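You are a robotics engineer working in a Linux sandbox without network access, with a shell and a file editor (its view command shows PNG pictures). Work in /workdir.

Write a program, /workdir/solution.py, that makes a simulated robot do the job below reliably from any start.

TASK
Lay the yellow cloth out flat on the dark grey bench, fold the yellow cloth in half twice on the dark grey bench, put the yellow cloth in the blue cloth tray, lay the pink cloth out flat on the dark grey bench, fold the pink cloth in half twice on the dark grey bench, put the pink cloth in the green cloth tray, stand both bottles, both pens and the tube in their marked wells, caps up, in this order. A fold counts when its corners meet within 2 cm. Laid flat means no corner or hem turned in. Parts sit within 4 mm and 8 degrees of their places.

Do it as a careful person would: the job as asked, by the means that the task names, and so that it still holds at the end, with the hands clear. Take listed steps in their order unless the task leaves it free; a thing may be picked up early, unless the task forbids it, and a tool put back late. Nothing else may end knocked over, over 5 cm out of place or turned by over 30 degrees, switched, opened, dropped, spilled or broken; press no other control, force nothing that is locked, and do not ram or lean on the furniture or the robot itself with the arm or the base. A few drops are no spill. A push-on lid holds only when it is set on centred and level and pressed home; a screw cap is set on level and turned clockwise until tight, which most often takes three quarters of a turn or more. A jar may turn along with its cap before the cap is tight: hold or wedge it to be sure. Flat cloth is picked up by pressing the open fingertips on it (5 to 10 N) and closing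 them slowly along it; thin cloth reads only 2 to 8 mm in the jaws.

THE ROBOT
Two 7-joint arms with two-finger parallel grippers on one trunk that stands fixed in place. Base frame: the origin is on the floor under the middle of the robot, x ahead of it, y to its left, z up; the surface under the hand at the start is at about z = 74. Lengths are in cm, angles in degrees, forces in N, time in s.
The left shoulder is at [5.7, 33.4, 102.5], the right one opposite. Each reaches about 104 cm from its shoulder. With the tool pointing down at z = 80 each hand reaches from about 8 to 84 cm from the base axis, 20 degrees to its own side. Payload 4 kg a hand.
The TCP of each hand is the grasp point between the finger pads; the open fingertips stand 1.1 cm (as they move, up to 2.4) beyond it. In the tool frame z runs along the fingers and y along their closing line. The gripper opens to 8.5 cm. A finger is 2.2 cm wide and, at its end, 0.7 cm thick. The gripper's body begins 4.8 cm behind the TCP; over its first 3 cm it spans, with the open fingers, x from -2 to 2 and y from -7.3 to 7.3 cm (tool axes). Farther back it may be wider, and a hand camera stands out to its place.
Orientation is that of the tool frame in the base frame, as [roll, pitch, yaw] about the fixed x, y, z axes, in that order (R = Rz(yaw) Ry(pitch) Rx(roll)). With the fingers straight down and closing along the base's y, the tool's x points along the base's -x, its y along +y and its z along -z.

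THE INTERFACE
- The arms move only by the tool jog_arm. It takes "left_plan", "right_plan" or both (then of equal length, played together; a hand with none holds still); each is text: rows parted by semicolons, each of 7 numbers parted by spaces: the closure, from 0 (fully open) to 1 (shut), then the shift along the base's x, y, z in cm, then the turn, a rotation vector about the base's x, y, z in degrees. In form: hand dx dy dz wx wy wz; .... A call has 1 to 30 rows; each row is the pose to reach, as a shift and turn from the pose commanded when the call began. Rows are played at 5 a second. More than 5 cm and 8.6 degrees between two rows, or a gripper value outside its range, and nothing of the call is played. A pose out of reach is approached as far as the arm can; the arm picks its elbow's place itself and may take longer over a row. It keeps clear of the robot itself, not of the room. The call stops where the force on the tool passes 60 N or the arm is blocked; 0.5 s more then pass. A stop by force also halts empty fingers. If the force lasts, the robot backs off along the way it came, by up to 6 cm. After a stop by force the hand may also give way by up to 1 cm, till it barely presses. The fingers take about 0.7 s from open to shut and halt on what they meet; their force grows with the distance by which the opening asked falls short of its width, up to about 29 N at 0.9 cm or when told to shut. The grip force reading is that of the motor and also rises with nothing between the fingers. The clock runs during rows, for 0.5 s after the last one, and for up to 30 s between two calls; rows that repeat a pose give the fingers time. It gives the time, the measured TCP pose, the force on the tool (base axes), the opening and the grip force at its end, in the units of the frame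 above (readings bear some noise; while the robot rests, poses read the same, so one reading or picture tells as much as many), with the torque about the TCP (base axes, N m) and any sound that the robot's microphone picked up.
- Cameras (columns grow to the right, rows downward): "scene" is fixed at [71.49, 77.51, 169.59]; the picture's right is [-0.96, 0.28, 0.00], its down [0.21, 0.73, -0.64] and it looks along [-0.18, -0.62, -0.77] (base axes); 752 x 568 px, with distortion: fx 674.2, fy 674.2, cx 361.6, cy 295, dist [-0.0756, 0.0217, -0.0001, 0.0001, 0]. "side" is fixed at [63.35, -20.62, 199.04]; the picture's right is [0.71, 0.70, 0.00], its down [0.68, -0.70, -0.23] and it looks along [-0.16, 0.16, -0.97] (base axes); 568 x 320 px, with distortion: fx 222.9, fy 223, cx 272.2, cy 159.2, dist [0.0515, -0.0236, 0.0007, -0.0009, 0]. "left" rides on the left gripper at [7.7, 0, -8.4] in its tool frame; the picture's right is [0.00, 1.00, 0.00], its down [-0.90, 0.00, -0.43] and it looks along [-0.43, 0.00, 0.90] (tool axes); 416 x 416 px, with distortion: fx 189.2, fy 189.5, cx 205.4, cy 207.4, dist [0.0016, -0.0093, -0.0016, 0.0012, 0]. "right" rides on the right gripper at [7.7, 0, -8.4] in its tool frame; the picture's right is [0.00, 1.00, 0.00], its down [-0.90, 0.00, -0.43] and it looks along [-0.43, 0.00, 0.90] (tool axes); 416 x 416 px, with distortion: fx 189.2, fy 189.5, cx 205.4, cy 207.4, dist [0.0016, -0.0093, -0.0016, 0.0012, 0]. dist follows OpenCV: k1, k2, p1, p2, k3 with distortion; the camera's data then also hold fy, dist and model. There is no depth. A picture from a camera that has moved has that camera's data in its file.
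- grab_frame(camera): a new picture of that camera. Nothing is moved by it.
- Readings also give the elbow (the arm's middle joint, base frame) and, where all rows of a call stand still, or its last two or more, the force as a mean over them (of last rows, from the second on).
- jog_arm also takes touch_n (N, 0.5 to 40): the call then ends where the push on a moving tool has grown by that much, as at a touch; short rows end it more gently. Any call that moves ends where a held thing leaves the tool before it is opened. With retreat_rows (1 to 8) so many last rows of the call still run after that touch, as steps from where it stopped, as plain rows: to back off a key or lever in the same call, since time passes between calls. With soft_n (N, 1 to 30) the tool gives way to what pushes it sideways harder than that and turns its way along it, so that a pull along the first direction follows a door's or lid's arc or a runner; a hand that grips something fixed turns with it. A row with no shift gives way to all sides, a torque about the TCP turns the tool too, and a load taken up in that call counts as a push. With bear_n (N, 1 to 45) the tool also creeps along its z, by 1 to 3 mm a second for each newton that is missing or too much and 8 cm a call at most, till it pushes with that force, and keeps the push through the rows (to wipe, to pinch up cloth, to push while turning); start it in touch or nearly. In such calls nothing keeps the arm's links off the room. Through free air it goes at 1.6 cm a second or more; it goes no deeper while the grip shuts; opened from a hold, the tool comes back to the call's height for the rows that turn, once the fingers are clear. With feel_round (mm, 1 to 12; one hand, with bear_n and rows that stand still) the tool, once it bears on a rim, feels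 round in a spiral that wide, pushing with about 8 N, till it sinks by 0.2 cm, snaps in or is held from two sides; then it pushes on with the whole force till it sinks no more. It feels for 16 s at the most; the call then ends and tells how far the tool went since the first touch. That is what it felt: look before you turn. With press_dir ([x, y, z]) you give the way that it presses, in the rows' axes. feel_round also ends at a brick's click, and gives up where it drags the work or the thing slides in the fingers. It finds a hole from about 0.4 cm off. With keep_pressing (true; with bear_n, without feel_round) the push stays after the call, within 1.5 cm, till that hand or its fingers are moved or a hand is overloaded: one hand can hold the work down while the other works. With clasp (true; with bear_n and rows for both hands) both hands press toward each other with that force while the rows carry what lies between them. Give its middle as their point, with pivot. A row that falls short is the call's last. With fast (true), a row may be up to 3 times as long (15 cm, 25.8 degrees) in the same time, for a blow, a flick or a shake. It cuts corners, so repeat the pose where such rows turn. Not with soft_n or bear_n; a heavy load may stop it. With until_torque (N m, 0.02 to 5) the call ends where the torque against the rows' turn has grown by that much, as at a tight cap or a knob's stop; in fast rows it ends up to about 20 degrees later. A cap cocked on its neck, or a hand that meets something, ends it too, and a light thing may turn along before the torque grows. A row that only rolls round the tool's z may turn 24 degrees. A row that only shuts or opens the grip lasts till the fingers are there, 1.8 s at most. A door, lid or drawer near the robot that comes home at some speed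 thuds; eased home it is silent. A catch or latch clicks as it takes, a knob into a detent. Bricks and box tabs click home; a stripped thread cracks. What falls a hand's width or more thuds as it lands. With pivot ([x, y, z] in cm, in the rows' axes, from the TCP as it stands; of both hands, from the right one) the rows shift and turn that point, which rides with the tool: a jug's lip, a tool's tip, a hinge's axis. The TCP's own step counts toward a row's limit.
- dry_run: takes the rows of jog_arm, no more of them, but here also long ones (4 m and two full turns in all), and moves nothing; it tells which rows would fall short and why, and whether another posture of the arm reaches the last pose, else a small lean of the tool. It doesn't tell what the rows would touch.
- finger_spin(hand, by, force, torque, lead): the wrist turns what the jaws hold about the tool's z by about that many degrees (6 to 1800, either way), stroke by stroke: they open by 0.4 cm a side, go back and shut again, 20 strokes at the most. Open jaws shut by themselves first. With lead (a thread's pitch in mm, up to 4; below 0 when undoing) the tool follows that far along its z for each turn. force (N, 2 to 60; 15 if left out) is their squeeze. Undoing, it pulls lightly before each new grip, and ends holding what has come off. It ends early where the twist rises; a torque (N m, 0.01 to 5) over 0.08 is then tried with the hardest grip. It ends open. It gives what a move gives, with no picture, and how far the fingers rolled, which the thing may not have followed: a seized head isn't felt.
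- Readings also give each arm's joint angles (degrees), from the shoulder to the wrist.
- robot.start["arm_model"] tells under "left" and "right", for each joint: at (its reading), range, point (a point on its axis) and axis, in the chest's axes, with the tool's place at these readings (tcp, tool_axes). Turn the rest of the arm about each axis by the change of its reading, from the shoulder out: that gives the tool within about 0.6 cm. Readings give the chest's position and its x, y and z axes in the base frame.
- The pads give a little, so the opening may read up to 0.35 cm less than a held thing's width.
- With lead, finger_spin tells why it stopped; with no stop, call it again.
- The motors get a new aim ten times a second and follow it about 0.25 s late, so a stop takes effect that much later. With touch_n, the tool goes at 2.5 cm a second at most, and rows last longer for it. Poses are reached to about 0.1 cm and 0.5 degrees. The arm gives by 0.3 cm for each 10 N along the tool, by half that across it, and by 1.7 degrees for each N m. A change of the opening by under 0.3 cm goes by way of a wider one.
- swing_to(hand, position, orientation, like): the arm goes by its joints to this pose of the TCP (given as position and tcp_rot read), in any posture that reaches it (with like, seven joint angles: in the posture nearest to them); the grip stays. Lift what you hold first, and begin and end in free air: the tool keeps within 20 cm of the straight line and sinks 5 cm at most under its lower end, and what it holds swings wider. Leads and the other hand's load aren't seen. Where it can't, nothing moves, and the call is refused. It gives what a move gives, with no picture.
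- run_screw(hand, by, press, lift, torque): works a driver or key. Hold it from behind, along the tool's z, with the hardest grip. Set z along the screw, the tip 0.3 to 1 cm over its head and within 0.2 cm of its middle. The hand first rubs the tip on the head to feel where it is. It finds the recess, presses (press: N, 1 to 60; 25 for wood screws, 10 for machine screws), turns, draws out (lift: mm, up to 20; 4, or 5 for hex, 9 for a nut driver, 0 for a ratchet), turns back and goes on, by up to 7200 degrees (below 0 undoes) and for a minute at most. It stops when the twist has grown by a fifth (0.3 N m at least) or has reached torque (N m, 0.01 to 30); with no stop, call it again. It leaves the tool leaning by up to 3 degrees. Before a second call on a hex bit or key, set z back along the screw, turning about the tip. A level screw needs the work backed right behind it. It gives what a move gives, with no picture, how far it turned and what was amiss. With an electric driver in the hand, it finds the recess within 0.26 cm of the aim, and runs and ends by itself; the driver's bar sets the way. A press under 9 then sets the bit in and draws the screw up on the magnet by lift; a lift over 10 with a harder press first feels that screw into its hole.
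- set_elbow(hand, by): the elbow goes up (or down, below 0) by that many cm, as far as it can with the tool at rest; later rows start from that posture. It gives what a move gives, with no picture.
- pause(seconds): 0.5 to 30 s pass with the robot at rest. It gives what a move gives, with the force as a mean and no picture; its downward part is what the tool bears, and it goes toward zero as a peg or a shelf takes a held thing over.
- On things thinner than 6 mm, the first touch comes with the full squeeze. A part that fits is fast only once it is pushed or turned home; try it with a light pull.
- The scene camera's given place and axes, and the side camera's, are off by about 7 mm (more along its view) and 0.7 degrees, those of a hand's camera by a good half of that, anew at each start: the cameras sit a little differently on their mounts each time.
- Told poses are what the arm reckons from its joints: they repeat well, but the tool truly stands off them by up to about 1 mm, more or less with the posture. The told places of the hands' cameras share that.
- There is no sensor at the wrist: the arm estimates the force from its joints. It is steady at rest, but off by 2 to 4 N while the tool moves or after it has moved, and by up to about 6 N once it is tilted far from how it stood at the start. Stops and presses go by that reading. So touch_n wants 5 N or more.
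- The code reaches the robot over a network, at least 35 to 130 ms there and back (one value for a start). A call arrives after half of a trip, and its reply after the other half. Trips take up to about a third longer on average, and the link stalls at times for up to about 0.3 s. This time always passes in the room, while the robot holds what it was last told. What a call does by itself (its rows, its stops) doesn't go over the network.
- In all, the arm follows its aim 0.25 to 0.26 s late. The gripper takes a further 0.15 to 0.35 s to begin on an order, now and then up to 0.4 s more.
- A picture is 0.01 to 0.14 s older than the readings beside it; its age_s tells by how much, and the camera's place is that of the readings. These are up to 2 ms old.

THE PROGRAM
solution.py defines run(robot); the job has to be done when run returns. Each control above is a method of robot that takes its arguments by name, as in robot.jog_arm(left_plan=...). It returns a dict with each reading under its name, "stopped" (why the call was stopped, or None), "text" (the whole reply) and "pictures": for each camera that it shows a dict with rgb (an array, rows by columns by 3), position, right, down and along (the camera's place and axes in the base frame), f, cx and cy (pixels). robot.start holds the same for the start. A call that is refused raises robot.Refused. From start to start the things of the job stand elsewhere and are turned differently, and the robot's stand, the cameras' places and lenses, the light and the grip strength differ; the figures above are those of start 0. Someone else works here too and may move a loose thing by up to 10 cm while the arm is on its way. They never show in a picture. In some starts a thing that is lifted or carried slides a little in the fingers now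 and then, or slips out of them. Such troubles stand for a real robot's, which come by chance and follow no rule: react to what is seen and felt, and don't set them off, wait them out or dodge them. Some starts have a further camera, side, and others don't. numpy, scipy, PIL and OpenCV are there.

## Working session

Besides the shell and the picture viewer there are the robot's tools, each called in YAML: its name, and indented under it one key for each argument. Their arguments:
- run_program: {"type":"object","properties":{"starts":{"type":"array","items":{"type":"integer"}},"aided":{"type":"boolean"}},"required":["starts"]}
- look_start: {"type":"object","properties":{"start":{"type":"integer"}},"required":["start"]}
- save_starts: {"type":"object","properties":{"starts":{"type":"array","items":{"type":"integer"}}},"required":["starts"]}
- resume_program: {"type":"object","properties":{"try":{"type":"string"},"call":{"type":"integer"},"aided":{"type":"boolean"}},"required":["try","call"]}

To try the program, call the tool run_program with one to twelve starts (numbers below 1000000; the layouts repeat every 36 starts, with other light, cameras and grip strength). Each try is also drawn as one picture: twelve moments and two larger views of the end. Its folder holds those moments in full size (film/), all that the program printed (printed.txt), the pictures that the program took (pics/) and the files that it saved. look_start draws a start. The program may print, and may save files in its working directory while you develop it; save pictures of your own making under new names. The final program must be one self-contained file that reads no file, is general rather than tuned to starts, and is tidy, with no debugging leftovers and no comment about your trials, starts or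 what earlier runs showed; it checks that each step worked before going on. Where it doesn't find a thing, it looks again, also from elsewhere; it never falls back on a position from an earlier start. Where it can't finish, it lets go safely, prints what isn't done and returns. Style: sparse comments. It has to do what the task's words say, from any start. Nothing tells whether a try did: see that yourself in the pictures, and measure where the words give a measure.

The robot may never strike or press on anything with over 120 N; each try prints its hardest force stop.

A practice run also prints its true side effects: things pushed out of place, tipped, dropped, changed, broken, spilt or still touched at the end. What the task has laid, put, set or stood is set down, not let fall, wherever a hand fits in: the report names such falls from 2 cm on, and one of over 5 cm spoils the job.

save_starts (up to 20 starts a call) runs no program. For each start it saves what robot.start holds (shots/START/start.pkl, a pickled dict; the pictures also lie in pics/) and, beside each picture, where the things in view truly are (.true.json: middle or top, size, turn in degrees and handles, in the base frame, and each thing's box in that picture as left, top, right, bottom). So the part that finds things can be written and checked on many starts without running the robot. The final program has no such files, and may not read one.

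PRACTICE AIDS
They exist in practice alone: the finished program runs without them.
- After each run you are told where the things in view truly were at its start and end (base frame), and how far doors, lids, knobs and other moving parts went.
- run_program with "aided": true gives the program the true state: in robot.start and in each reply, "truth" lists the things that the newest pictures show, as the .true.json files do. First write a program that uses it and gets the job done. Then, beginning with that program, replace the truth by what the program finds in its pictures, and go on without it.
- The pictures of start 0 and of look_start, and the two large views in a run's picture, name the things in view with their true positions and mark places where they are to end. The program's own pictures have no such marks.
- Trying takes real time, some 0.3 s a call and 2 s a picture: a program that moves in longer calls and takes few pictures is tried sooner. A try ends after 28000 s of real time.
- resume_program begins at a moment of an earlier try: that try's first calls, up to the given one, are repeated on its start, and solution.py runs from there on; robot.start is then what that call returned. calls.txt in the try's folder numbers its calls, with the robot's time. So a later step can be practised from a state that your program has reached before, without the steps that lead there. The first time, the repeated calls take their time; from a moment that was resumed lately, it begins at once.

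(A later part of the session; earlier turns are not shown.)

```bash
cd /workdir && cat src/50_find.py src/60_kit.py
```

```text
# ---------------------------------------------------------------- finding the trays and the kit

UP = np.array([0.0, 0.0, 1.0])
BLOCK_HALF, BLOCK_TOP, WELL_FLOOR = np.array([8.5, 5.5]), BENCH + 3, BENCH + 0.5
Part = namedtuple("Part", "colour radius low high")
Kind = namedtuple("Kind", "name body cap well")
# Wells are given along the block's long and short side; each has a label in its thing's colour.
KIT = [
    Kind("alcohol bottle", Part("white", 1.8, 0, 7.0), Part("blue", 0.85, 7.0, 9.4), (-5.4, 2.55)),
    Kind("cleaner bottle", Part("red", 1.55, 0, 7.7), Part("white", 1.1, 7.7, 9.5), (0.25, 2.55)),
    Kind("flux pen", Part("orange", 0.8, 0, 10.0), Part("black", 0.8, 10.0, 12.5), (-2.65, -2.6)),
    Kind("oil pen", Part("blue", 0.8, 0, 10.0), Part("black", 0.8, 10.0, 12.5), (3.1, -2.6)),
    Kind("swab tube", Part("green", 1.3, 0, 7.2), Part("white", 1.3, 7.2, 8.2), (5.7, 2.55)),
]
PLAY = 0.12
LIKELY = 0.3


def find_tray(views, colour):
    """Corners of the tray's rim."""
    shade = blend(views, [v.shade(colour) for v in views], BENCH + 2.5)[0]
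    for mask in itertools.islice(blobs(shade > 0), 4):
        box = cv2.minAreaRect((MAP_CORNER + CELL * outline(mask)).astype(np.float32))
        if 18 < min(box[1]) and max(box[1]) < 22.5:
            return cv2.boxPoints(box).astype(float)
    return None


class Block(namedtuple("Block", "x y yaw")):
    @property
    def middle(self):
        return np.array([self.x, self.y])

    def place(self, local):
        return self.middle + np.asarray(local) @ [heading(self.yaw), heading(self.yaw + 90)]

    def covers(self, xy):
        return bool((np.abs([heading(self.yaw), heading(self.yaw + 90)] @ (xy - self.middle)) < BLOCK_HALF).all())

    def spheres(self):
        grid = np.stack(np.meshgrid(np.linspace(-7.2, 7.2, 11), np.linspace(-4.2, 4.2, 7)), -1).reshape(-1, 2)
        return np.array([(*xy, BLOCK_TOP - 1.4, 1.5) for xy in self.place(grid)])


def find_block(views, empty):
    """The block's rough place, from its white top, its coloured labels and its empty wells."""
    white, seen = blend(views, [v.shade("white") for v in views], BLOCK_TOP)
    white = cv2.resize((white * seen).astype(np.float32), None, fx=0.5, fy=0.5, interpolation=cv2.INTER_AREA)
    offsets = (np.moveaxis(np.indices((61, 61)), 0, -1) - 30) * 2 * CELL
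    best = 0.4, None
    for yaw in range(0, 360, 4):
        local = offsets @ np.array([heading(yaw), heading(yaw + 90)]).T
        outside = (np.abs(local) - BLOCK_HALF).max(-1)
        pattern = np.where(outside < 0, 1.0, -1.0 * (outside < 1.2))
        for kind in KIT:
            pattern[np.linalg.norm(local - kind.well, axis=-1) < kind.body.radius] = -3 * (kind in empty)
            if kind.body.colour != "white":
                pattern[(np.abs(local - kind.well + [0, kind.body.radius + 0.8]) < [2.0, 0.45]).all(-1)] = -1.5
        fit = cv2.filter2D(white, -1, (pattern / np.abs(pattern).sum()).astype(np.float32), borderType=cv2.BORDER_CONSTANT)
        if fit.max() > best[0]:
            best = fit.max(), Block(*MAP_CORNER + CELL * (2 * np.array(np.unravel_index(fit.argmax(), fit.shape)) + 0.5), yaw)
    log("block", best[1] and np.array(best[1]), float(best[0]))  #D
    return best[1]


def well_pixel(view, kind, near):
    """Where the picture shows the middle of an empty well's rim, if it is within 1 cm of near."""
    grid = (np.moveaxis(np.indices((141, 141)), 0, -1) - 70) * 0.05
    light, seen = view.read(np.log(view.hsv[..., 2] + 0.3), np.dstack([near + grid, np.full(grid.shape[:2], BLOCK_TOP)]))
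    beyond = np.linalg.norm(grid[20:-20, 20:-20], axis=-1) - kind.body.radius - PLAY
    rim = beyond * np.exp(-(beyond / 0.2) ** 2)
    rim = np.where(rim > 0, rim / rim[rim > 0].sum(), -rim / rim[rim < 0].sum()).astype(np.float32)
    fit = cv2.matchTemplate(light, rim, cv2.TM_CCORR)
    if fit.max() < 0.22 or not seen[np.linalg.norm(grid, axis=-1) < kind.body.radius + 0.6].all():
        return None
    peak = np.maximum(fit - 0.85 * fit.max(), 0)
    return view.project(at(near + (peak[..., None] * grid[50:-50, 50:-50]).sum((0, 1)) / peak.sum(), BLOCK_TOP))


def fit_block(views, block, empty, mount, remount):
    """The block's exact place from the rims of its wells; with remount, the camera's offset is refined too."""
    marks = [(view, kind, well_pixel(view, kind, block.place(kind.well))) for view in views for kind in empty]
    marks = [mark for mark in marks if mark[2] is not None]
    if len(marks) < max(1, len(views) * len(empty) * 0.6):
        return None, mount
    start = np.array([*block, *mount])

    def misses(guess):
        for view in views:
            view.remount(guess[3:])
        gaps = [view.on_level(pixel, BLOCK_TOP)[0] - Block(*guess[:3]).place(kind.well) for view, kind, pixel in marks]
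        return np.concatenate([*gaps, (guess - start) * [0.002, 0.002, 0.01, *[0.06 if remount else 10] * 6]])

    best = least_squares(misses, start, loss="soft_l1", f_scale=0.06).x
    log("wells", len(marks), "block", best[:3], "mount", best[3:], "misses", np.round(misses(best)[:-9], 2))  #D
    return Block(*best[:3]), best[3:]


def beyond_hull(points, window):
    """How far each pixel of the window lies outside the points' convex hull."""
    hull = cv2.convexHull(points.reshape(-1, 2).astype(np.float32))[:, 0]
    normals = (np.roll(hull, -1, 0) - hull)[:, ::-1] * np.float32([1, -1])
    normals /= np.linalg.norm(normals, axis=1, keepdims=True) + 1e-6
    pixels = np.moveaxis(np.mgrid[window][::-1], 0, -1).astype(np.float32)
    return (pixels @ normals.T - np.sum(hull * normals, 1)).max(-1)


class Item(namedtuple("Item", "kind foot axis")):
    @property
    def standing(self):
        return self.axis[2] > 0.7

    @property
    def middle(self):
        return self.foot + self.axis * self.kind.cap.high / 2

    def spheres(self):
        radius = self.kind.body.radius
        return np.array([(*(self.foot + h * self.axis), radius + 0.1) for h in np.linspace(radius, self.kind.cap.high - 0.7 * radius, 8)])

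    def likeness(self, views):
        """How well the views show the body, the cap and a margin of another colour, each from -1 to 1."""
        parts = self.kind.body, self.kind.cap
        side = unit(np.cross(self.axis, [1, 0, 0] if self.standing else UP))
        ring = np.array([heading(a) for a in range(0, 360, 20)]) @ [side, np.cross(self.axis, side)]
        sunk = (BLOCK_TOP - WELL_FLOOR) * (self.standing and self.foot[2] > BENCH + 0.3)
        ends = [[self.foot + max(h, sunk) * self.axis + part.radius * ring for h in (part.low, part.high)] for part in parts]
        sums = np.zeros((3, 2))
        for view in views:
            distance = float((self.middle - view.place) @ view.axes[:, 2])
            rims = view.project(ends)
            margin = 0.6 * view.focal[0] / max(distance, 1)
            low = np.maximum(np.floor(rims.min((0, 1, 2)) - margin - 1), 0).astype(int)
            high = np.minimum(np.ceil(rims.max((0, 1, 2)) + margin + 2), view.rgb.shape[1::-1]).astype(int)
            if distance < 7 or (high <= low).any():
                continue
            window = np.s_[low[1]:high[1], low[0]:high[0]]
            outside = [beyond_hull(rim, window) for rim in rims]
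            covers = [np.clip(0.5 - d, 0, 1) for d in outside]
            front = int((view.place - self.foot) @ self.axis > parts[1].low)
            covers[1 - front] *= 1 - covers[front]
            covers.append(np.clip(0.5 + margin - np.minimum(*outside), 0, 1) * (1 - sum(covers)))
            fits = [view.shade(part.colour)[window] for part in parts]
            fits.append(-np.max([fit for fit, part in zip(fits, parts) if not (sunk and part.colour == "white")], axis=0))
            for k, part in enumerate(parts):
                if part.colour == "white" and self.standing:  # upright white is as grey as the bench
                    covers[k] *= np.clip(0.5 - beyond_hull(rims[k, 1], window), 0, 1)
            sums += [((cover * fit)[view.clear[window]].sum(), cover[view.clear[window]].sum()) for cover, fit in zip(covers, fits)]
        return sums[:, 0] / (sums[:, 1] + 12)

    def refined(self, views):
        """The likeliest place nearby, and how likely it is."""
        def varied(change):
            if self.standing:
                return self._replace(foot=self.foot + at(change, 0))
            axis = at(heading(bearing(self.axis) + 10 * change[2]), 0)
            return self._replace(foot=self.middle + at(change, 0) - axis * self.kind.cap.high / 2, axis=axis)

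        count = 2 if self.standing else 3
        simplex = np.vstack([np.full(count, -0.25), 0.6 * np.eye(count)])
        best = minimize(lambda change: -varied(change).likeness(views).sum(), np.zeros(count), method="Nelder-Mead",
                        options={"initial_simplex": simplex, "xatol": 0.01, "fatol": 1e-3, "maxfev": 90})
        item = varied(best.x)
        fits = item.likeness(views)
        return item, float(min(fits.mean(), fits.min() + 0.7))


def guesses(kind, view):
    """Places where the thing would stand or lie, if a spot of its colours in the view were it."""
    radius = kind.body.radius
    for part in (kind.body, kind.cap):
        height = part.high if part.colour == "white" else (part.low + part.high) / 2
        mask = cv2.morphologyEx(((view.shade(part.colour) > 0) & view.clear).astype(np.uint8), cv2.MORPH_CLOSE, np.ones((3, 3)))
        for blob in itertools.islice(blobs(mask), 10 * (part.colour != "black")):
            pixels = np.argwhere(blob)[:, ::-1]
            if len(pixels) < 8 or view.rays(pixels)[:, 2].max() > -0.2:
                continue
            flat = view.on_level(pixels, BENCH + radius)
            spread, axes = np.linalg.eigh(np.cov(flat.T))
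            if spread[0] < 4 and spread[1] < 40:
                yield Item(kind, at(view.on_level(pixels.mean(0), BENCH + height)[0], BENCH), UP)
                for turn in (0, 180) if part is kind.body else ():
                    along = heading(bearing(axes[:, 1]) + turn)
                    yield Item(kind, at(flat.mean(0) - part.high / 2 * along, BENCH + radius), at(along, 0))


def find_item(kind, views, block):
    """The thing as it stands or lies on the bench; None if the views don't show it."""
    found = [item for view in views for item in guesses(kind, view) if not (block and block.covers(item.middle[:2]))]
    found.sort(key=lambda item: -item.likeness(views)[:2].sum())
    item, fit = max((item.refined(views) for item in found[:4]), key=lambda result: result[1], default=(None, 0))
    log("find", kind.name, item and np.round(item.middle, 2), item and np.round(item.axis, 2), fit, item and item.likeness(views))  #D
    return item if fit > LIKELY else None


# ---------------------------------------------------------------- the kit

KIT_YAWS = range(-15, 286, 15)
PROBES = [(0, 0), (0.3, 0), (-0.3, 0), (0, 0.25), (0, -0.25), (0.6, 0), (-0.6, 0), (0.9, 0), (-0.9, 0)]
Grip = namedtuple("Grip", "height yaw tilt end_yaw end_tilt")


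def grip_pose(item, grip):
    """The open hand round the thing; it leans only about its closing line, so that the pads lie along the thing."""
    width = 2 * item.kind.body.radius
    if item.standing:
        q = pose(np.zeros(3), grip.yaw, grip.tilt * heading(grip.yaw))
        q = q.but(p=item.foot + grip.height * UP - q.axes[:, 2])
    else:
        yaw = wrap(bearing(item.axis), grip.yaw, 180)
        q = touching((item.foot + grip.height * item.axis)[:2], yaw, grip.tilt * heading(yaw), width, BENCH + max(0.15, width / 2 - 1.2))
    return q.but(grip=closure(width + 2.4))


def end_pose(item, grip, foot):
    """The hand with the thing's foot at its new place."""
    start = grip_pose(item, grip)
    yaw = start.yaw + grip.end_yaw - grip.yaw if grip.end_tilt == grip.tilt and not item.standing else grip.end_yaw
    q = pose(np.zeros(3), yaw, grip.end_tilt * heading(yaw), closure(2 * item.kind.body.radius + 1.2))
    return q.but(p=foot - q.axes @ start.axes.T @ (item.foot - start.p))


class Kit:
    """The bottles, the pens and the tube, all handled by the left hand."""

    hand = "left"

    def __init__(self, rig):
        self.rig = rig
        self.block, self.measured = None, False
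        self.items, self.placed = {}, []
        self.taken = None

    @property
    def empty(self):
        return [kind for kind in KIT if kind not in self.placed]

    def in_well(self, kind):
        return Item(kind, at(self.block.place(kind.well), WELL_FLOOR), UP)

    def obstacles(self, but=None):
        things = [self.in_well(kind) if kind in self.placed else self.items.get(kind) for kind in KIT if kind is not but]
        return np.concatenate([thing.spheres() for thing in [self.block, *things] if thing] + [np.zeros((0, 4))])

    def raised(self, q, load=0.0):
        """The pose, high enough for the hand and a load that hangs so far below it to pass over the kit."""
        top = max([BENCH + 9.5] + [WELL_FLOOR + kind.cap.high for kind in self.placed])
        under = max(load, (q.p[2] - q.spheres()[:, 2] + q.spheres()[:, 3]).max())
        return q.but(p=at(q.p, max(q.p[2], top + 1.5 + under)))

    def way_to(self, q, load=0.0):
        here = self.rig.pose(self.hand)
        ends = [self.raised(here, load), self.raised(q, load)]
        return [reaching(self.hand, end.but(p=at(end.p, max(e.p[2] for e in ends)))) for end in ends] + [q]

    def go(self, q, load=0.0):
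        way = self.way_to(q, load)
        if self.rig.move({self.hand: way}) and not (load and self.rig.width(self.hand) < 0.5):
            self.rig.travel({self.hand: way[1]})
            self.rig.travel({self.hand: q})

    # ---- looking

    def view_of(self, xy, yaw, height, load=0.0):
        """A picture from about straight above a place."""
        q = pose(at(xy + 7.7 * heading(yaw), BENCH + height), yaw, grip=self.rig.grip[self.hand] if load else 0)
        self.go(reaching(self.hand, q), load)
        return self.rig.look(self.hand)

    def search(self, find, last=None):
        """Looks from place after place, first round where it last was, till find gives something for the views."""
        places = [(46, 22, 170), (46, 40, 120), (66, 36, 200), (66, 16, 150), (34, 30, 200), (44, 2, 120)]
        views = []
        for x, y, yaw in ([] if last is None else [(*last[:2], 150)]) + places:
            views.append(self.view_of(np.array([x, y]), yaw, 30))
            found = find(views)
            if found:
                return found
        return None

    def locate(self, kind, views=(), last=None):
        item = find_item(kind, views, self.block) or self.search(lambda views: find_item(kind, views, self.block), last)
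        if not item:
            raise Trouble(f"the {kind.name} was not found")
        self.items[kind] = item

    def locate_all(self, views):
        self.block = find_block(views, self.empty) or self.search(lambda views: find_block(views, self.empty))
        if not self.block:
            raise Trouble("the kit block was not found")
        for kind in KIT:
            self.locate(kind, views)

    def measure(self, load=0.0):
        """Finds the block's exact place; the first time from two sides, which also trues the camera."""
        rig, hand = self.rig, self.hand
        for attempt in range(3):
            near = float(np.clip(rig.pose(hand).yaw, 110, 230)) if attempt == 0 else 100 + 50 * attempt
            views = [self.view_of(self.block.middle, yaw, 20 + 6 * attempt + load, load) for yaw in ([near] if self.measured else [75, 250])]
            for rough in (self.block, None):
                rough = rough or find_block(views, self.empty)
                block, mount = fit_block(views, rough, self.empty, rig.mount[hand], not self.measured) if rough else (None, None)
                if block:
                    self.block, rig.mount[hand], self.measured = block, mount, True
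                    log("TRUE block", rig.thing("kit block") and [rig.thing("kit block")[k] for k in ("centre", "yaw")])  #D
                    return views
        raise Trouble("the wells were not found")

    # ---- choosing a grip

    def crowding(self, q, obstacles):
        spheres = q.spheres()
        room = min(gap(spheres, obstacles), (spheres[10:, 2] - spheres[10:, 3]).min() - BENCH)
        return math.inf if room < -0.3 else 4 * max(0, 1.2 - room) ** 2

    def grips(self, item, foot, upright):
        """The ways to take the thing and to set it down, cheapest first."""
        obstacles = self.obstacles(but=item.kind)
        if item.standing:
            starts = [(yaw, tilt, tilt) for tilt in range(-40, 41, 10) for yaw in KIT_YAWS]
        else:
            yaws = [yaw for yaw in bearing(item.axis) + np.arange(-360, 541, 180) if KIT_YAWS[0] - 20 < yaw < KIT_YAWS[-1] + 15]
            starts = [(yaw, -side * tilt, side * (90 * upright - tilt)) for yaw in yaws for tilt in (45, 38, 30, 20, 10, 0)
                      for side in [np.sign(heading(yaw) @ item.axis[:2])]]

        heights = (6.0, 8.5, 11.0) if item.kind.cap.high > 12 else (5.7, 6.8)

        def cost(q):
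            if not (in_reach(self.hand, q) and in_reach(self.hand, self.raised(q, 7))):
                return math.inf
            return self.crowding(q, obstacles) + norm(q.lean) / 25 + (abs(q.yaw - 146) / 110) ** 2 + max(0, 34 - norm(q.wrist - SHOULDER[self.hand])) / 6

        found, ends = [], {}
        for height, (yaw, tilt, end_tilt) in itertools.product(heights, starts):
            first = cost(grip_pose(item, Grip(height, yaw, tilt, 0, 0))) + 0.25 * (height - heights[0])
            for end_yaw in (KIT_YAWS if upright else [yaw]) if first < math.inf else ():
                grip, end = Grip(height, yaw, tilt, end_yaw, end_tilt), (height, end_yaw, end_tilt)
                if end not in ends:
                    ends[end] = cost(end_pose(item, grip, foot))
                found.append((first + ends[end] + abs(end_yaw - yaw) / 150, grip))
        self.costs = sorted(found)[:1]  #D
        return [grip for total, grip in sorted(found) if total < math.inf]

    def plan(self, item, foot, upright):
        tried = []
        for grip in self.grips(item, foot, upright):
            if all(np.abs(np.subtract(grip, other))[1:].sum() > 25 for other in tried):
                start, end = grip_pose(item, grip), end_pose(item, grip, foot)
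                if self.rig.can_follow(self.hand, self.way_to(start) + [self.raised(start, 9), reaching(self.hand, self.raised(end, 9)), end]):
                    log("GRIP", item.kind.name, np.array(grip, float), "tried", len(tried))  #D
                    return grip
                tried.append(grip)
                if len(tried) > 40:
                    break
        raise Trouble(f"the hand has no way to take the {item.kind.name}")

    # ---- moves

    def holds(self, kind):
        return -0.6 < self.rig.width(self.hand) - 2 * kind.body.radius < 0.3

    def release(self, kind):
        rig, hand = self.rig, self.hand
        self.taken = None
        rig.play({hand: [rig.pose(hand).but(grip=closure(2 * kind.body.radius + 1.2))] * 3})
        rig.move({hand: reaching(hand, self.raised(rig.pose(hand)))}, step=3)

    def pick(self, kind, foot, upright):
        """Looks again from just above the thing, grips it and lifts it; gives the grip."""
        rig, hand = self.rig, self.hand
        for _ in range(6):
            item = self.items[kind]
            grip = self.plan(item, foot, upright)
            self.go(grip_pose(item, grip).shifted([0, 0, 7]))
            view = rig.look(hand)
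            seen, fit = item.refined([view])
            log("LOOK", kind.name, seen.middle, seen.axis, fit, seen.likeness([view]), "TRUE", rig.thing(kind.name) and [rig.thing(kind.name)[k] for k in ("centre", "yaw", "tilt")])  #D
            if fit < LIKELY:
                self.locate(kind, [view], item.middle)
                continue
            self.items[kind] = seen
            if norm(seen.foot - item.foot) > 0.9:
                continue
            q = grip_pose(seen, grip)
            if not rig.move({hand: [q.shifted([0, 0, 4]), q]}, step=1.2):
                rig.play({hand: [q.but(grip=g) for g in np.linspace(q.grip, 1, 6)[1:]]})
                if self.holds(kind):
                    self.taken = kind, q
                    rig.move({hand: self.raised(q, 7).but(grip=1.0)}, step=2.5)
                    if self.holds(kind):
                        return grip
            self.release(kind)
            self.locate(kind, last=item.middle)
        raise Trouble(f"the {kind.name} could not be picked up")

    def set_down(self, kind, q):
        """Lowers the thing till it touches the bench and lets go."""
        self.go(q.but(grip=1.0).shifted([0, 0, 3.5]), load=9)
        if self.holds(kind):
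            self.rig.move({self.hand: q.but(grip=1.0).shifted([0, 0, -0.1])}, step=0.4, touch_n=7)
        self.release(kind)

    def insert(self, kind, q):
        """Lowers the thing into its well, probing beside the spot while it meets the rim; tells whether it is in."""
        rig, hand = self.rig, self.hand
        rim = BLOCK_TOP - WELL_FLOOR
        q = q.but(grip=1.0)
        self.go(q.shifted([0, 0, rim + 3.5]), load=9)
        rig.call("grab_frame", camera=hand); t = rig.thing(kind.name); log("HOVER", kind.name, "well", self.block.place(kind.well), "expect z", WELL_FLOOR + rim + 3.5 + kind.cap.high / 2, "TRUE", t and [t[k] for k in ("centre", "yaw", "tilt")])  #D
        for ahead, aside in PROBES:
            if not self.holds(kind):
                return False
            spot = q.p[:2] + ahead * heading(q.yaw) + aside * heading(q.yaw + 90)
            rig.move({hand: [q.but(p=at(spot, z)) for z in (rig.pose(hand).p[2], q.p[2] - 0.3)]}, step=0.35, touch_n=7)
            here = rig.pose(hand)
            log("INSERT", kind.name, (ahead, aside), "height", here.p[2] - q.p[2])  #D
            if here.p[2] - q.p[2] < rim - 0.9:
                return self.holds(kind)
            rig.move({hand: here.but(p=at(here.p, max(here.p[2], q.p[2] + rim) + 0.5))})
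        return False

    # ---- steps

    def move_aside(self, kind, foot):
        for _ in range(3):
            item = self.items[kind]
            grip = self.pick(kind, foot, item.standing)
            item = self.items[kind]
            self.set_down(kind, end_pose(item, grip, foot))
            view = self.view_of(item._replace(foot=foot).middle[:2] - [4, 0], 150, 22)
            self.items[kind], fit = item._replace(foot=foot).refined([view])
            if fit > LIKELY:
                return
            self.locate(kind, [view], foot)
        raise Trouble(f"the {kind.name} could not be moved aside")

    def stand(self, kind):
        self.measure()
        for _ in range(6):
            grip = self.pick(kind, self.in_well(kind).foot, True)
            item = self.items[kind]
            if not self.insert(kind, end_pose(item, grip, self.in_well(kind).foot)) and self.holds(kind):
                self.set_down(*self.taken)
                self.measure()
                continue
            self.placed.append(kind)
            self.release(kind)
            if self.stands(kind):
                return
            self.placed.pop()
            self.measure()
            if self.stands(kind):
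                return self.placed.append(kind)
            self.locate(kind, last=self.block.middle)
        raise Trouble(f"the {kind.name} would not go into its well")

    def stands(self, kind):
        """Whether the well's dark mouth is filled and the thing's colour shows above it."""
        well, coloured = self.block.place(kind.well), int(kind.body.colour == "white")
        mouth = np.array([[at(well + part * kind.body.radius * heading(a), BLOCK_TOP) for a in range(0, 360, 30)] for part in (0.25, 0.6)])
        for yaw in (150, 90, 230, 30):
            view = self.view_of(well + 9 * heading(yaw + 180), yaw, 24)
            light = np.median(view.read(view.hsv[..., 2], mouth)[0])
            fit = self.in_well(kind).likeness([view])
            log("STANDS", kind.name, fit, float(light), "TRUE", self.rig.thing(kind.name) and [self.rig.thing(kind.name)[k] for k in ("centre", "tilt")])  #D
            if light > 0.72 and fit[coloured] > -0.62:
                return True
        return False
```

```bash
cd /workdir; cat dev/mock.py; cat dev/build.py; cat dev/ed.py; ls runs runs/039* | head -80
```

```text
"""Crude offline robot, only to catch exceptions and slow planning.  python3 dev/mock.py LAYOUT"""
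import sys,json,pickle,os,time,numpy as np,cv2
from scipy.spatial.transform import Rotation as R
os.chdir('/workdir/v')
S={}
exec(compile(open('/workdir/solution.py').read(),'/workdir/solution.py','exec'),S)
COL={'white':(235,235,235),'blue':(40,90,200),'red':(200,45,35),'orange':(230,160,30),'black':(20,20,20),'green':(40,160,80),'yellow':(235,200,50),'pink':(235,140,155)}
class Refused(Exception): pass
class Mock:
    Refused=Refused
    def __init__(s,n):
        s.T=json.load(open(f'/workdir/shots/{n}/all.json')); st=pickle.load(open(f'/workdir/shots/{n}/start.pkl','rb'))
        s.cam=st['pictures']['left']; s.clock=0
        s.P={h:np.array(st[h+'_position'],float) for h in ('left','right')}
        s.R={h:R.from_euler('xyz',st[h+'_tcp_rot'],degrees=True).as_matrix() for h in s.P}
        s.W={h:8.5 for h in s.P}; s.held={h:None for h in s.P}
        s.items={}
        for k in S['KIT']:
            t=s.T[k.name]; ax=np.array([0,0,1.]) if t['tilt']<45 else np.append(S['heading'](t['yaw']-90),0)
            s.items[k.name]=[k,np.array(t['centre'])-ax*k.cap.high/2,ax]
        s.cloth={c:np.array(s.T[c+' cloth']['corners'])[:,:2] for c in ('yellow','pink')}
        for c in s.cloth: s.cloth[c]=s.cloth[c].mean(0)+np.array([[-10,-6],[10,-5],[7,7],[-8,6]])
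        s.stage={'yellow':0,'pink':0}
        rng=np.random.default_rng(0); s.dots=np.c_[rng.uniform(25,100,500),rng.uniform(-55,55,500),np.full(500,74.)]
        s.start=s.reply(); s.start['pictures']={h:s.pic(h) for h in s.P}
    def reply(s,**k):
        r={'stopped':None,'text':'','clock':s.clock,'pictures':{},'truth':[v for v in s.T.values()],**k}
        for h in s.P:
            r.update({h+'_position':s.P[h].tolist(),h+'_tcp_rot':R.from_matrix(s.R[h]).as_euler('xyz',degrees=True).tolist(),h+'_force':[0,0,0],h+'_moment':[0,0,0],h+'_gripper_width':s.W[h],h+'_grip_force':25 if s.held[h] else 0,h+'_joint angles':[0]*7,h+'_elbow':[0,0,0]})
        return r
    def pic(s,h):
        A=s.R[h]; p=dict(s.cam); p.update(position=s.P[h]+A@[7.7,0,-8.4],right=A@[0,1,0],down=A@[-.9026,0,-.4306],along=A@[-.4306,0,.9026],rgb=None)
        v=S['View'](p,h,np.zeros(6)); im=np.full((832,832,3),80,np.uint8)
        def poly(pts,c):
            pts=np.array(pts,float).reshape(-1,3)
            if ((pts-v.place)@v.axes[:,2]).min()<2: return
            uv=v.project(pts)*2+.5
            if np.abs(uv).max()<6000: cv2.fillConvexPoly(im,cv2.convexHull(np.round(uv*8).astype(np.int32)),c,cv2.LINE_8,3)
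        ring=np.array([S['heading'](a) for a in range(0,360,15)])
        for d in s.dots: poly(d+np.c_[ring[::4]*.4,np.zeros(6)],(110,110,110))
        for c in ('blue','green'):
            t=s.T[c+' cloth tray']; poly([[t['centre'][0]+a,t['centre'][1]+b,76.5] for a in(-9.75,9.75) for b in(-9.75,9.75)],COL[c])
        for c,q in s.cloth.items(): poly(np.c_[q,np.full(len(q),74.2)],COL[c])
        t=s.T['kit block']; B=S['Block'](*t['centre'][:2],t['yaw'])
        poly([[*B.place([a,b]),77] for a in(-8.5,8.5) for b in(-5.5,5.5)],COL['white'])
        for k in S['KIT']:
            poly(np.c_[B.place(k.well)+ring*(k.body.radius+.12),np.full(24,77)],(90,90,90))
            poly([[*B.place(np.add(k.well,[a,b-k.body.radius-.8])),77] for a in(-2,2) for b in(-.45,.45)],COL[k.body.colour])
        for k,f,ax in sorted(s.items.values(),key=lambda i:-np.linalg.norm(i[1]-v.place)):
            u=S['unit'](np.cross(ax,[1,.1,.1])); rr=ring@[u,np.cross(ax,u)]
            for part in (k.body,k.cap):
                poly([f+ax*z+rr*part.radius for z in(max(part.low,2.5*(ax[2]>.9 and f[2]>74.3)),part.high)],(95,95,95) if part.colour=='white' else COL[part.colour])
                if ax[2]>.5: poly(f+ax*part.high+rr*part.radius,COL[part.colour])
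        p['rgb']=cv2.resize(im,(416,416),interpolation=cv2.INTER_AREA); return p
    def grab_frame(s,camera): s.clock+=.1; return s.reply(pictures={camera:s.pic(camera)} if camera in s.P else {})
    def dry_run(s,**k): return s.reply()
    def pause(s,seconds): s.clock+=seconds; return s.reply()
    def jog_arm(s,**k):
        plans={h:np.array([r.split() for r in k[h+'_plan'].split(';')],float) for h in s.P if h+'_plan' in k}
        assert len({len(p) for p in plans.values()})==1,'unequal'
        s.clock+=.2*len(next(iter(plans.values())))+.5
        for h,rows in plans.items():
            assert len(rows)<=30 and np.isfinite(rows).all() and rows[:,0].min()>=0 and rows[:,0].max()<=1
            p0,R0=s.P[h].copy(),s.R[h].copy()
            for r in rows:
                p,A=p0+r[1:4],R.from_rotvec(r[4:],degrees=True).as_matrix()@R0
                if 'bear_n' in k: p[2]=74+S['tip_length'](8.5*(1-r[0])) if not isinstance(s.held[h],tuple) else p[2]
                else: assert np.linalg.norm(p-s.P[h])<=(15 if k.get('fast') else 5.001),('step',np.linalg.norm(p-s.P[h]))
                assert np.degrees(R.from_matrix(A@s.R[h].T).magnitude())<=8.6,'turn'
                if np.linalg.norm(p-30.95*A[:,2]-S['SHOULDER'][h])>72.5: print('OUT OF REACH',h,p)
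                s.P[h],s.R[h]=p,A; w=8.5*(1-r[0]); H=s.held[h]
                if isinstance(H,tuple):
                    it=s.items[H[0]]; it[1],it[2]=p+A@H[1],A@H[2]
                    if w>2*it[0].body.radius+.3:
                        s.held[h]=None; print('  released',H[0],it[1].round(2),it[2].round(2))
                    else: w=2*it[0].body.radius
                elif H:
                    if w>1.5:
                        s.held[h]=None
                        if not any(s.held.values()): s.next(H,p)
                    else: w=.3
                else:
                    for n,(kd,f,ax) in s.items.items():
                        d=p-f; t=d@ax
                        if 0<t<kd.cap.high and np.linalg.norm(d-t*ax)<3 and abs((d-t*ax)@A[:,1])<1 and w<2*kd.body.radius: s.held[h]=(n,A.T@(f-p),A.T@ax); w=2*kd.body.radius
                    for c,q in s.cloth.items():
                        if not s.held[h] and w<.3 and np.ptp(rows[:,0])>.3 and np.abs(rows[:,1:3]).max()<.3 and p[2]<79 and cv2.pointPolygonTest(q.astype(np.float32),tuple(p[:2]),True)>-1: s.held[h]=c; w=.3; s.hands=sum(map(bool,s.held.values()))
                s.W[h]=w
        if len(plans)==2 or True:
            g=S['gap'](*(S['pose_from'](h,s.P[h],s.R[h],1-s.W[h]/8.5).spheres() for h in s.P))
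            if g<0: print('HANDS TOUCH',round(g,2),s.P)
        return s.reply()
    def next(s,c,p):
        m=(s.P['left']+s.P['right'])[:2]/2; sq=lambda a,b,t=0:np.array([[-a,-b],[a,-b],[a,b],[-a,b]])/2@R.from_euler('z',t,degrees=True).as_matrix()[:2,:2]
        if s.hands==1:
            s.cloth[c]=s.cloth[c]-s.cloth[c].mean(0)+p[:2]+([0,2] if s.stage[c]>3 else [0,5])
        else:
            s.stage[c]+=1; n=s.stage[c]; z=np.array([48,m[1]+5*(n>4)])
            s.cloth[c]={1:z+[[-10,-11],[12,-11],[12,9],[0,12],[-5,5]],2:z+[[-10,-13.7],[12,-13.7],[12,13.7],[-3,13.7]],3:z+sq(27.5,27.5,3),4:z+sq(13.7,27.5,2)}.get(n,z+sq(13.7,13.7,2))
        print('  cloth',c,'stage',s.stage[c],s.cloth[c].mean(0).round(1))
m=Mock(int(sys.argv[1])); t=time.time()
S['run'](m); print('done clock %.0f real %.0f'%(m.clock,time.time()-t))
import sys,glob,re
# build.py [final] [extra files...] -> solution.py
args=sys.argv[1:]
final='final' in args
extra=[a for a in args if a!='final']
txt=''.join(open(f).read() for f in sorted(glob.glob('/workdir/src/*.py')))
for f in extra: txt+='\n'+open(f).read()
if final:
    txt=''.join(l for l in txt.splitlines(True) if not l.rstrip().endswith('#D'))
    txt=re.sub(r'\n{4,}','\n\n\n',txt).rstrip()+'\n'
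compile(txt,'solution.py','exec')
open('/workdir/solution.py','w').write(txt)
def sub(p,a,b):
    p='/workdir/src/'+p if '/' not in p else p
    s=open(p).read(); assert s.count(a)==1,(p,s.count(a),a); open(p,'w').write(s.replace(a,b))
def between(p,a,b,new):
    p='/workdir/src/'+p if '/' not in p else p
    s=open(p).read(); i=s.index(a); j=s.index(b,i) if b else len(s); open(p,'w').write(s[:i]+new+s[j:])
runs:
002_start1
004_start0
005_start0
005_start1
005_start18
005_start22
006_start1
006_start4
007_start1
008_start1
009_start1
010_start1
011_start1
012_start1
013_start1
014_start1
015_start1
016_start1
017_start1
018_start1
019_start1
020_start1
021_start1
022_start1
023_start1
024_start1
025_start1
026_start1
027_start1
028_start1
029_start1
030_start1
031_start1
032_start1
033_start1
034_start0
034_start12
034_start18
034_start22
034_start3
034_start7
035_start14
035_start29
035_start4
035_start5
036_start1
036_start11
036_start14
036_start16
036_start23
036_start29
036_start30
036_start4
036_start5
037_start12
037_start3
037_start32
037_start34
037_start7
037_start8
038_start1
038_start11
038_start12
038_start14
038_start16
038_start23
038_start29
038_start3
038_start30
038_start4
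038_start5
038_start8
039_start37
039_start39
039_start40
039_start41
039_start44
039_start47
039_start50
```

View /workdir/start0/pics/000_scene.png

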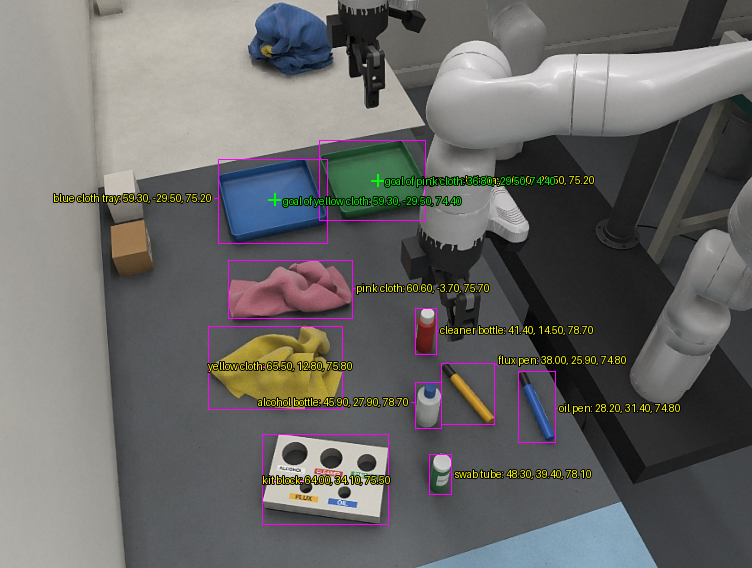

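```bash
cd /workdir && cat dev/rounds.py; cat dev/last.py; cat dev/o.sh; ls runs/039_start44; for s in 44 47 59 50; do echo "== $s"; cat runs/039_start$s/printed.txt | head; grep -v '^#' runs/039_start$s/log.txt | cut -c1-170 | grep -E 'zone|PARK|ASIDE|DONE|FOLD|STOW' | head -30; done
```

```text
import sys,glob,re
for d in sorted(glob.glob('/workdir/runs/'+sys.argv[1]+'_*'),key=lambda d:int(d.split('start')[1])):
    out=[]
    for l in open(d+'/log.txt'):
        if l.startswith('SEEN'):
            m=re.search(r'SEEN (\w).*\] dent ([\d.]+) (\w+) (FLAT)? ?TRUE (\S+)',l)
            out.append(m[1]+(m[5][1:] if m[5]!='None' else 'a'+l.split()[3])+('F' if m[4] else ''))
        if l.startswith('ROUND'): out.append('>'+''.join(x[0] for x in re.findall('True|False|None',l)))
        if l.startswith('LAY whole True'): out[-1]+='w'
        if l.startswith('DONE'): out.append('|')
        if l.startswith('FOLD'): out.append('>fold'+l.split('variant ')[1][0] if 'variant' in l else '>fold')
    if out: print(d.split('start')[1],' '.join(out))
# last.py RUN n size [x0 y0 x1 y1] : the last n pictures of a run, cropped and contrast-stretched
import sys,glob,os,cv2,numpy as np
run=sorted(glob.glob('/workdir/runs/'+sys.argv[1]+'*'))[-1]
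fs=sorted(glob.glob(run+'/pics/*.png'),key=lambda f:int(os.path.basename(f).split('_')[0]))
fs=eval('fs['+sys.argv[2]+']'); S=int(sys.argv[3]); ims=[]
for f in fs:
    im=cv2.imread(f)
    if len(sys.argv)>4 and 'scene' not in f:
        x0,y0,x1,y1=map(int,sys.argv[4:8]); im=im[y0:y1,x0:x1]
    elif 'scene' in f: im=im[130:430,170:470]
    im=cv2.resize(im,(S,S),interpolation=cv2.INTER_CUBIC).astype(np.float32)
    im=im+1.2*(im-cv2.GaussianBlur(im,(0,0),S/30))
    im=np.clip(im,0,255).astype(np.uint8)
    cv2.putText(im,os.path.basename(f)[:-4],(3,12),0,.4,(0,0,255)); ims.append(im)
cols=min(len(ims),max(1,1600//S)); ims+=[ims[0]*0]*(-len(ims)%cols)
cv2.imwrite('/workdir/v/a.png',np.vstack([np.hstack(ims[i:i+cols]) for i in range(0,len(ims),cols)]))
#!/bin/bash
cd /workdir; r=$(ls runs | tail -1); python3 dev/last.py ${r%%_*} "$@"
calls.txt
film
film.png
log.txt
pics
printed.txt
seen.pkl
solution.py
views.pkl
== 44
Stopped: the yellow cloth would not lie flat. Not done: the yellow cloth, the pink cloth, the alcohol bottle, the cleaner bottle, the flux pen, the oil pen, the swab tube.
zone [46.2, -11.7]
ASIDE cleaner bottle [44.81, 1.77, 74.0] [38.01, 11.1, 74.0]
PARK 8.0
PARK 28.0
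DONE freeing the bench
== 47
Stopped: the pink cloth could not be moved aside. Not done: freeing the bench, the yellow cloth, the pink cloth, the alcohol bottle, the cleaner bottle, the flux pen, the oil pen, the swab tube.
zone [46.0, -15.7]
PARK 3.6
PARK 1.6
PARK 1.6
PARK 1.6
PARK 1.8
== 59
Stopped: the blue tray was not found. Not done: freeing the bench, the yellow cloth, the pink cloth, the alcohol bottle, the cleaner bottle, the flux pen, the oil pen, the swab tube.
== 50
Stopped: the yellow cloth would not lie flat. Not done: the yellow cloth, the pink cloth, the alcohol bottle, the cleaner bottle, the flux pen, the oil pen, the swab tube.
zone [46.0, -16.9]
PARK 2.6
PARK 22.8
DONE freeing the bench
```

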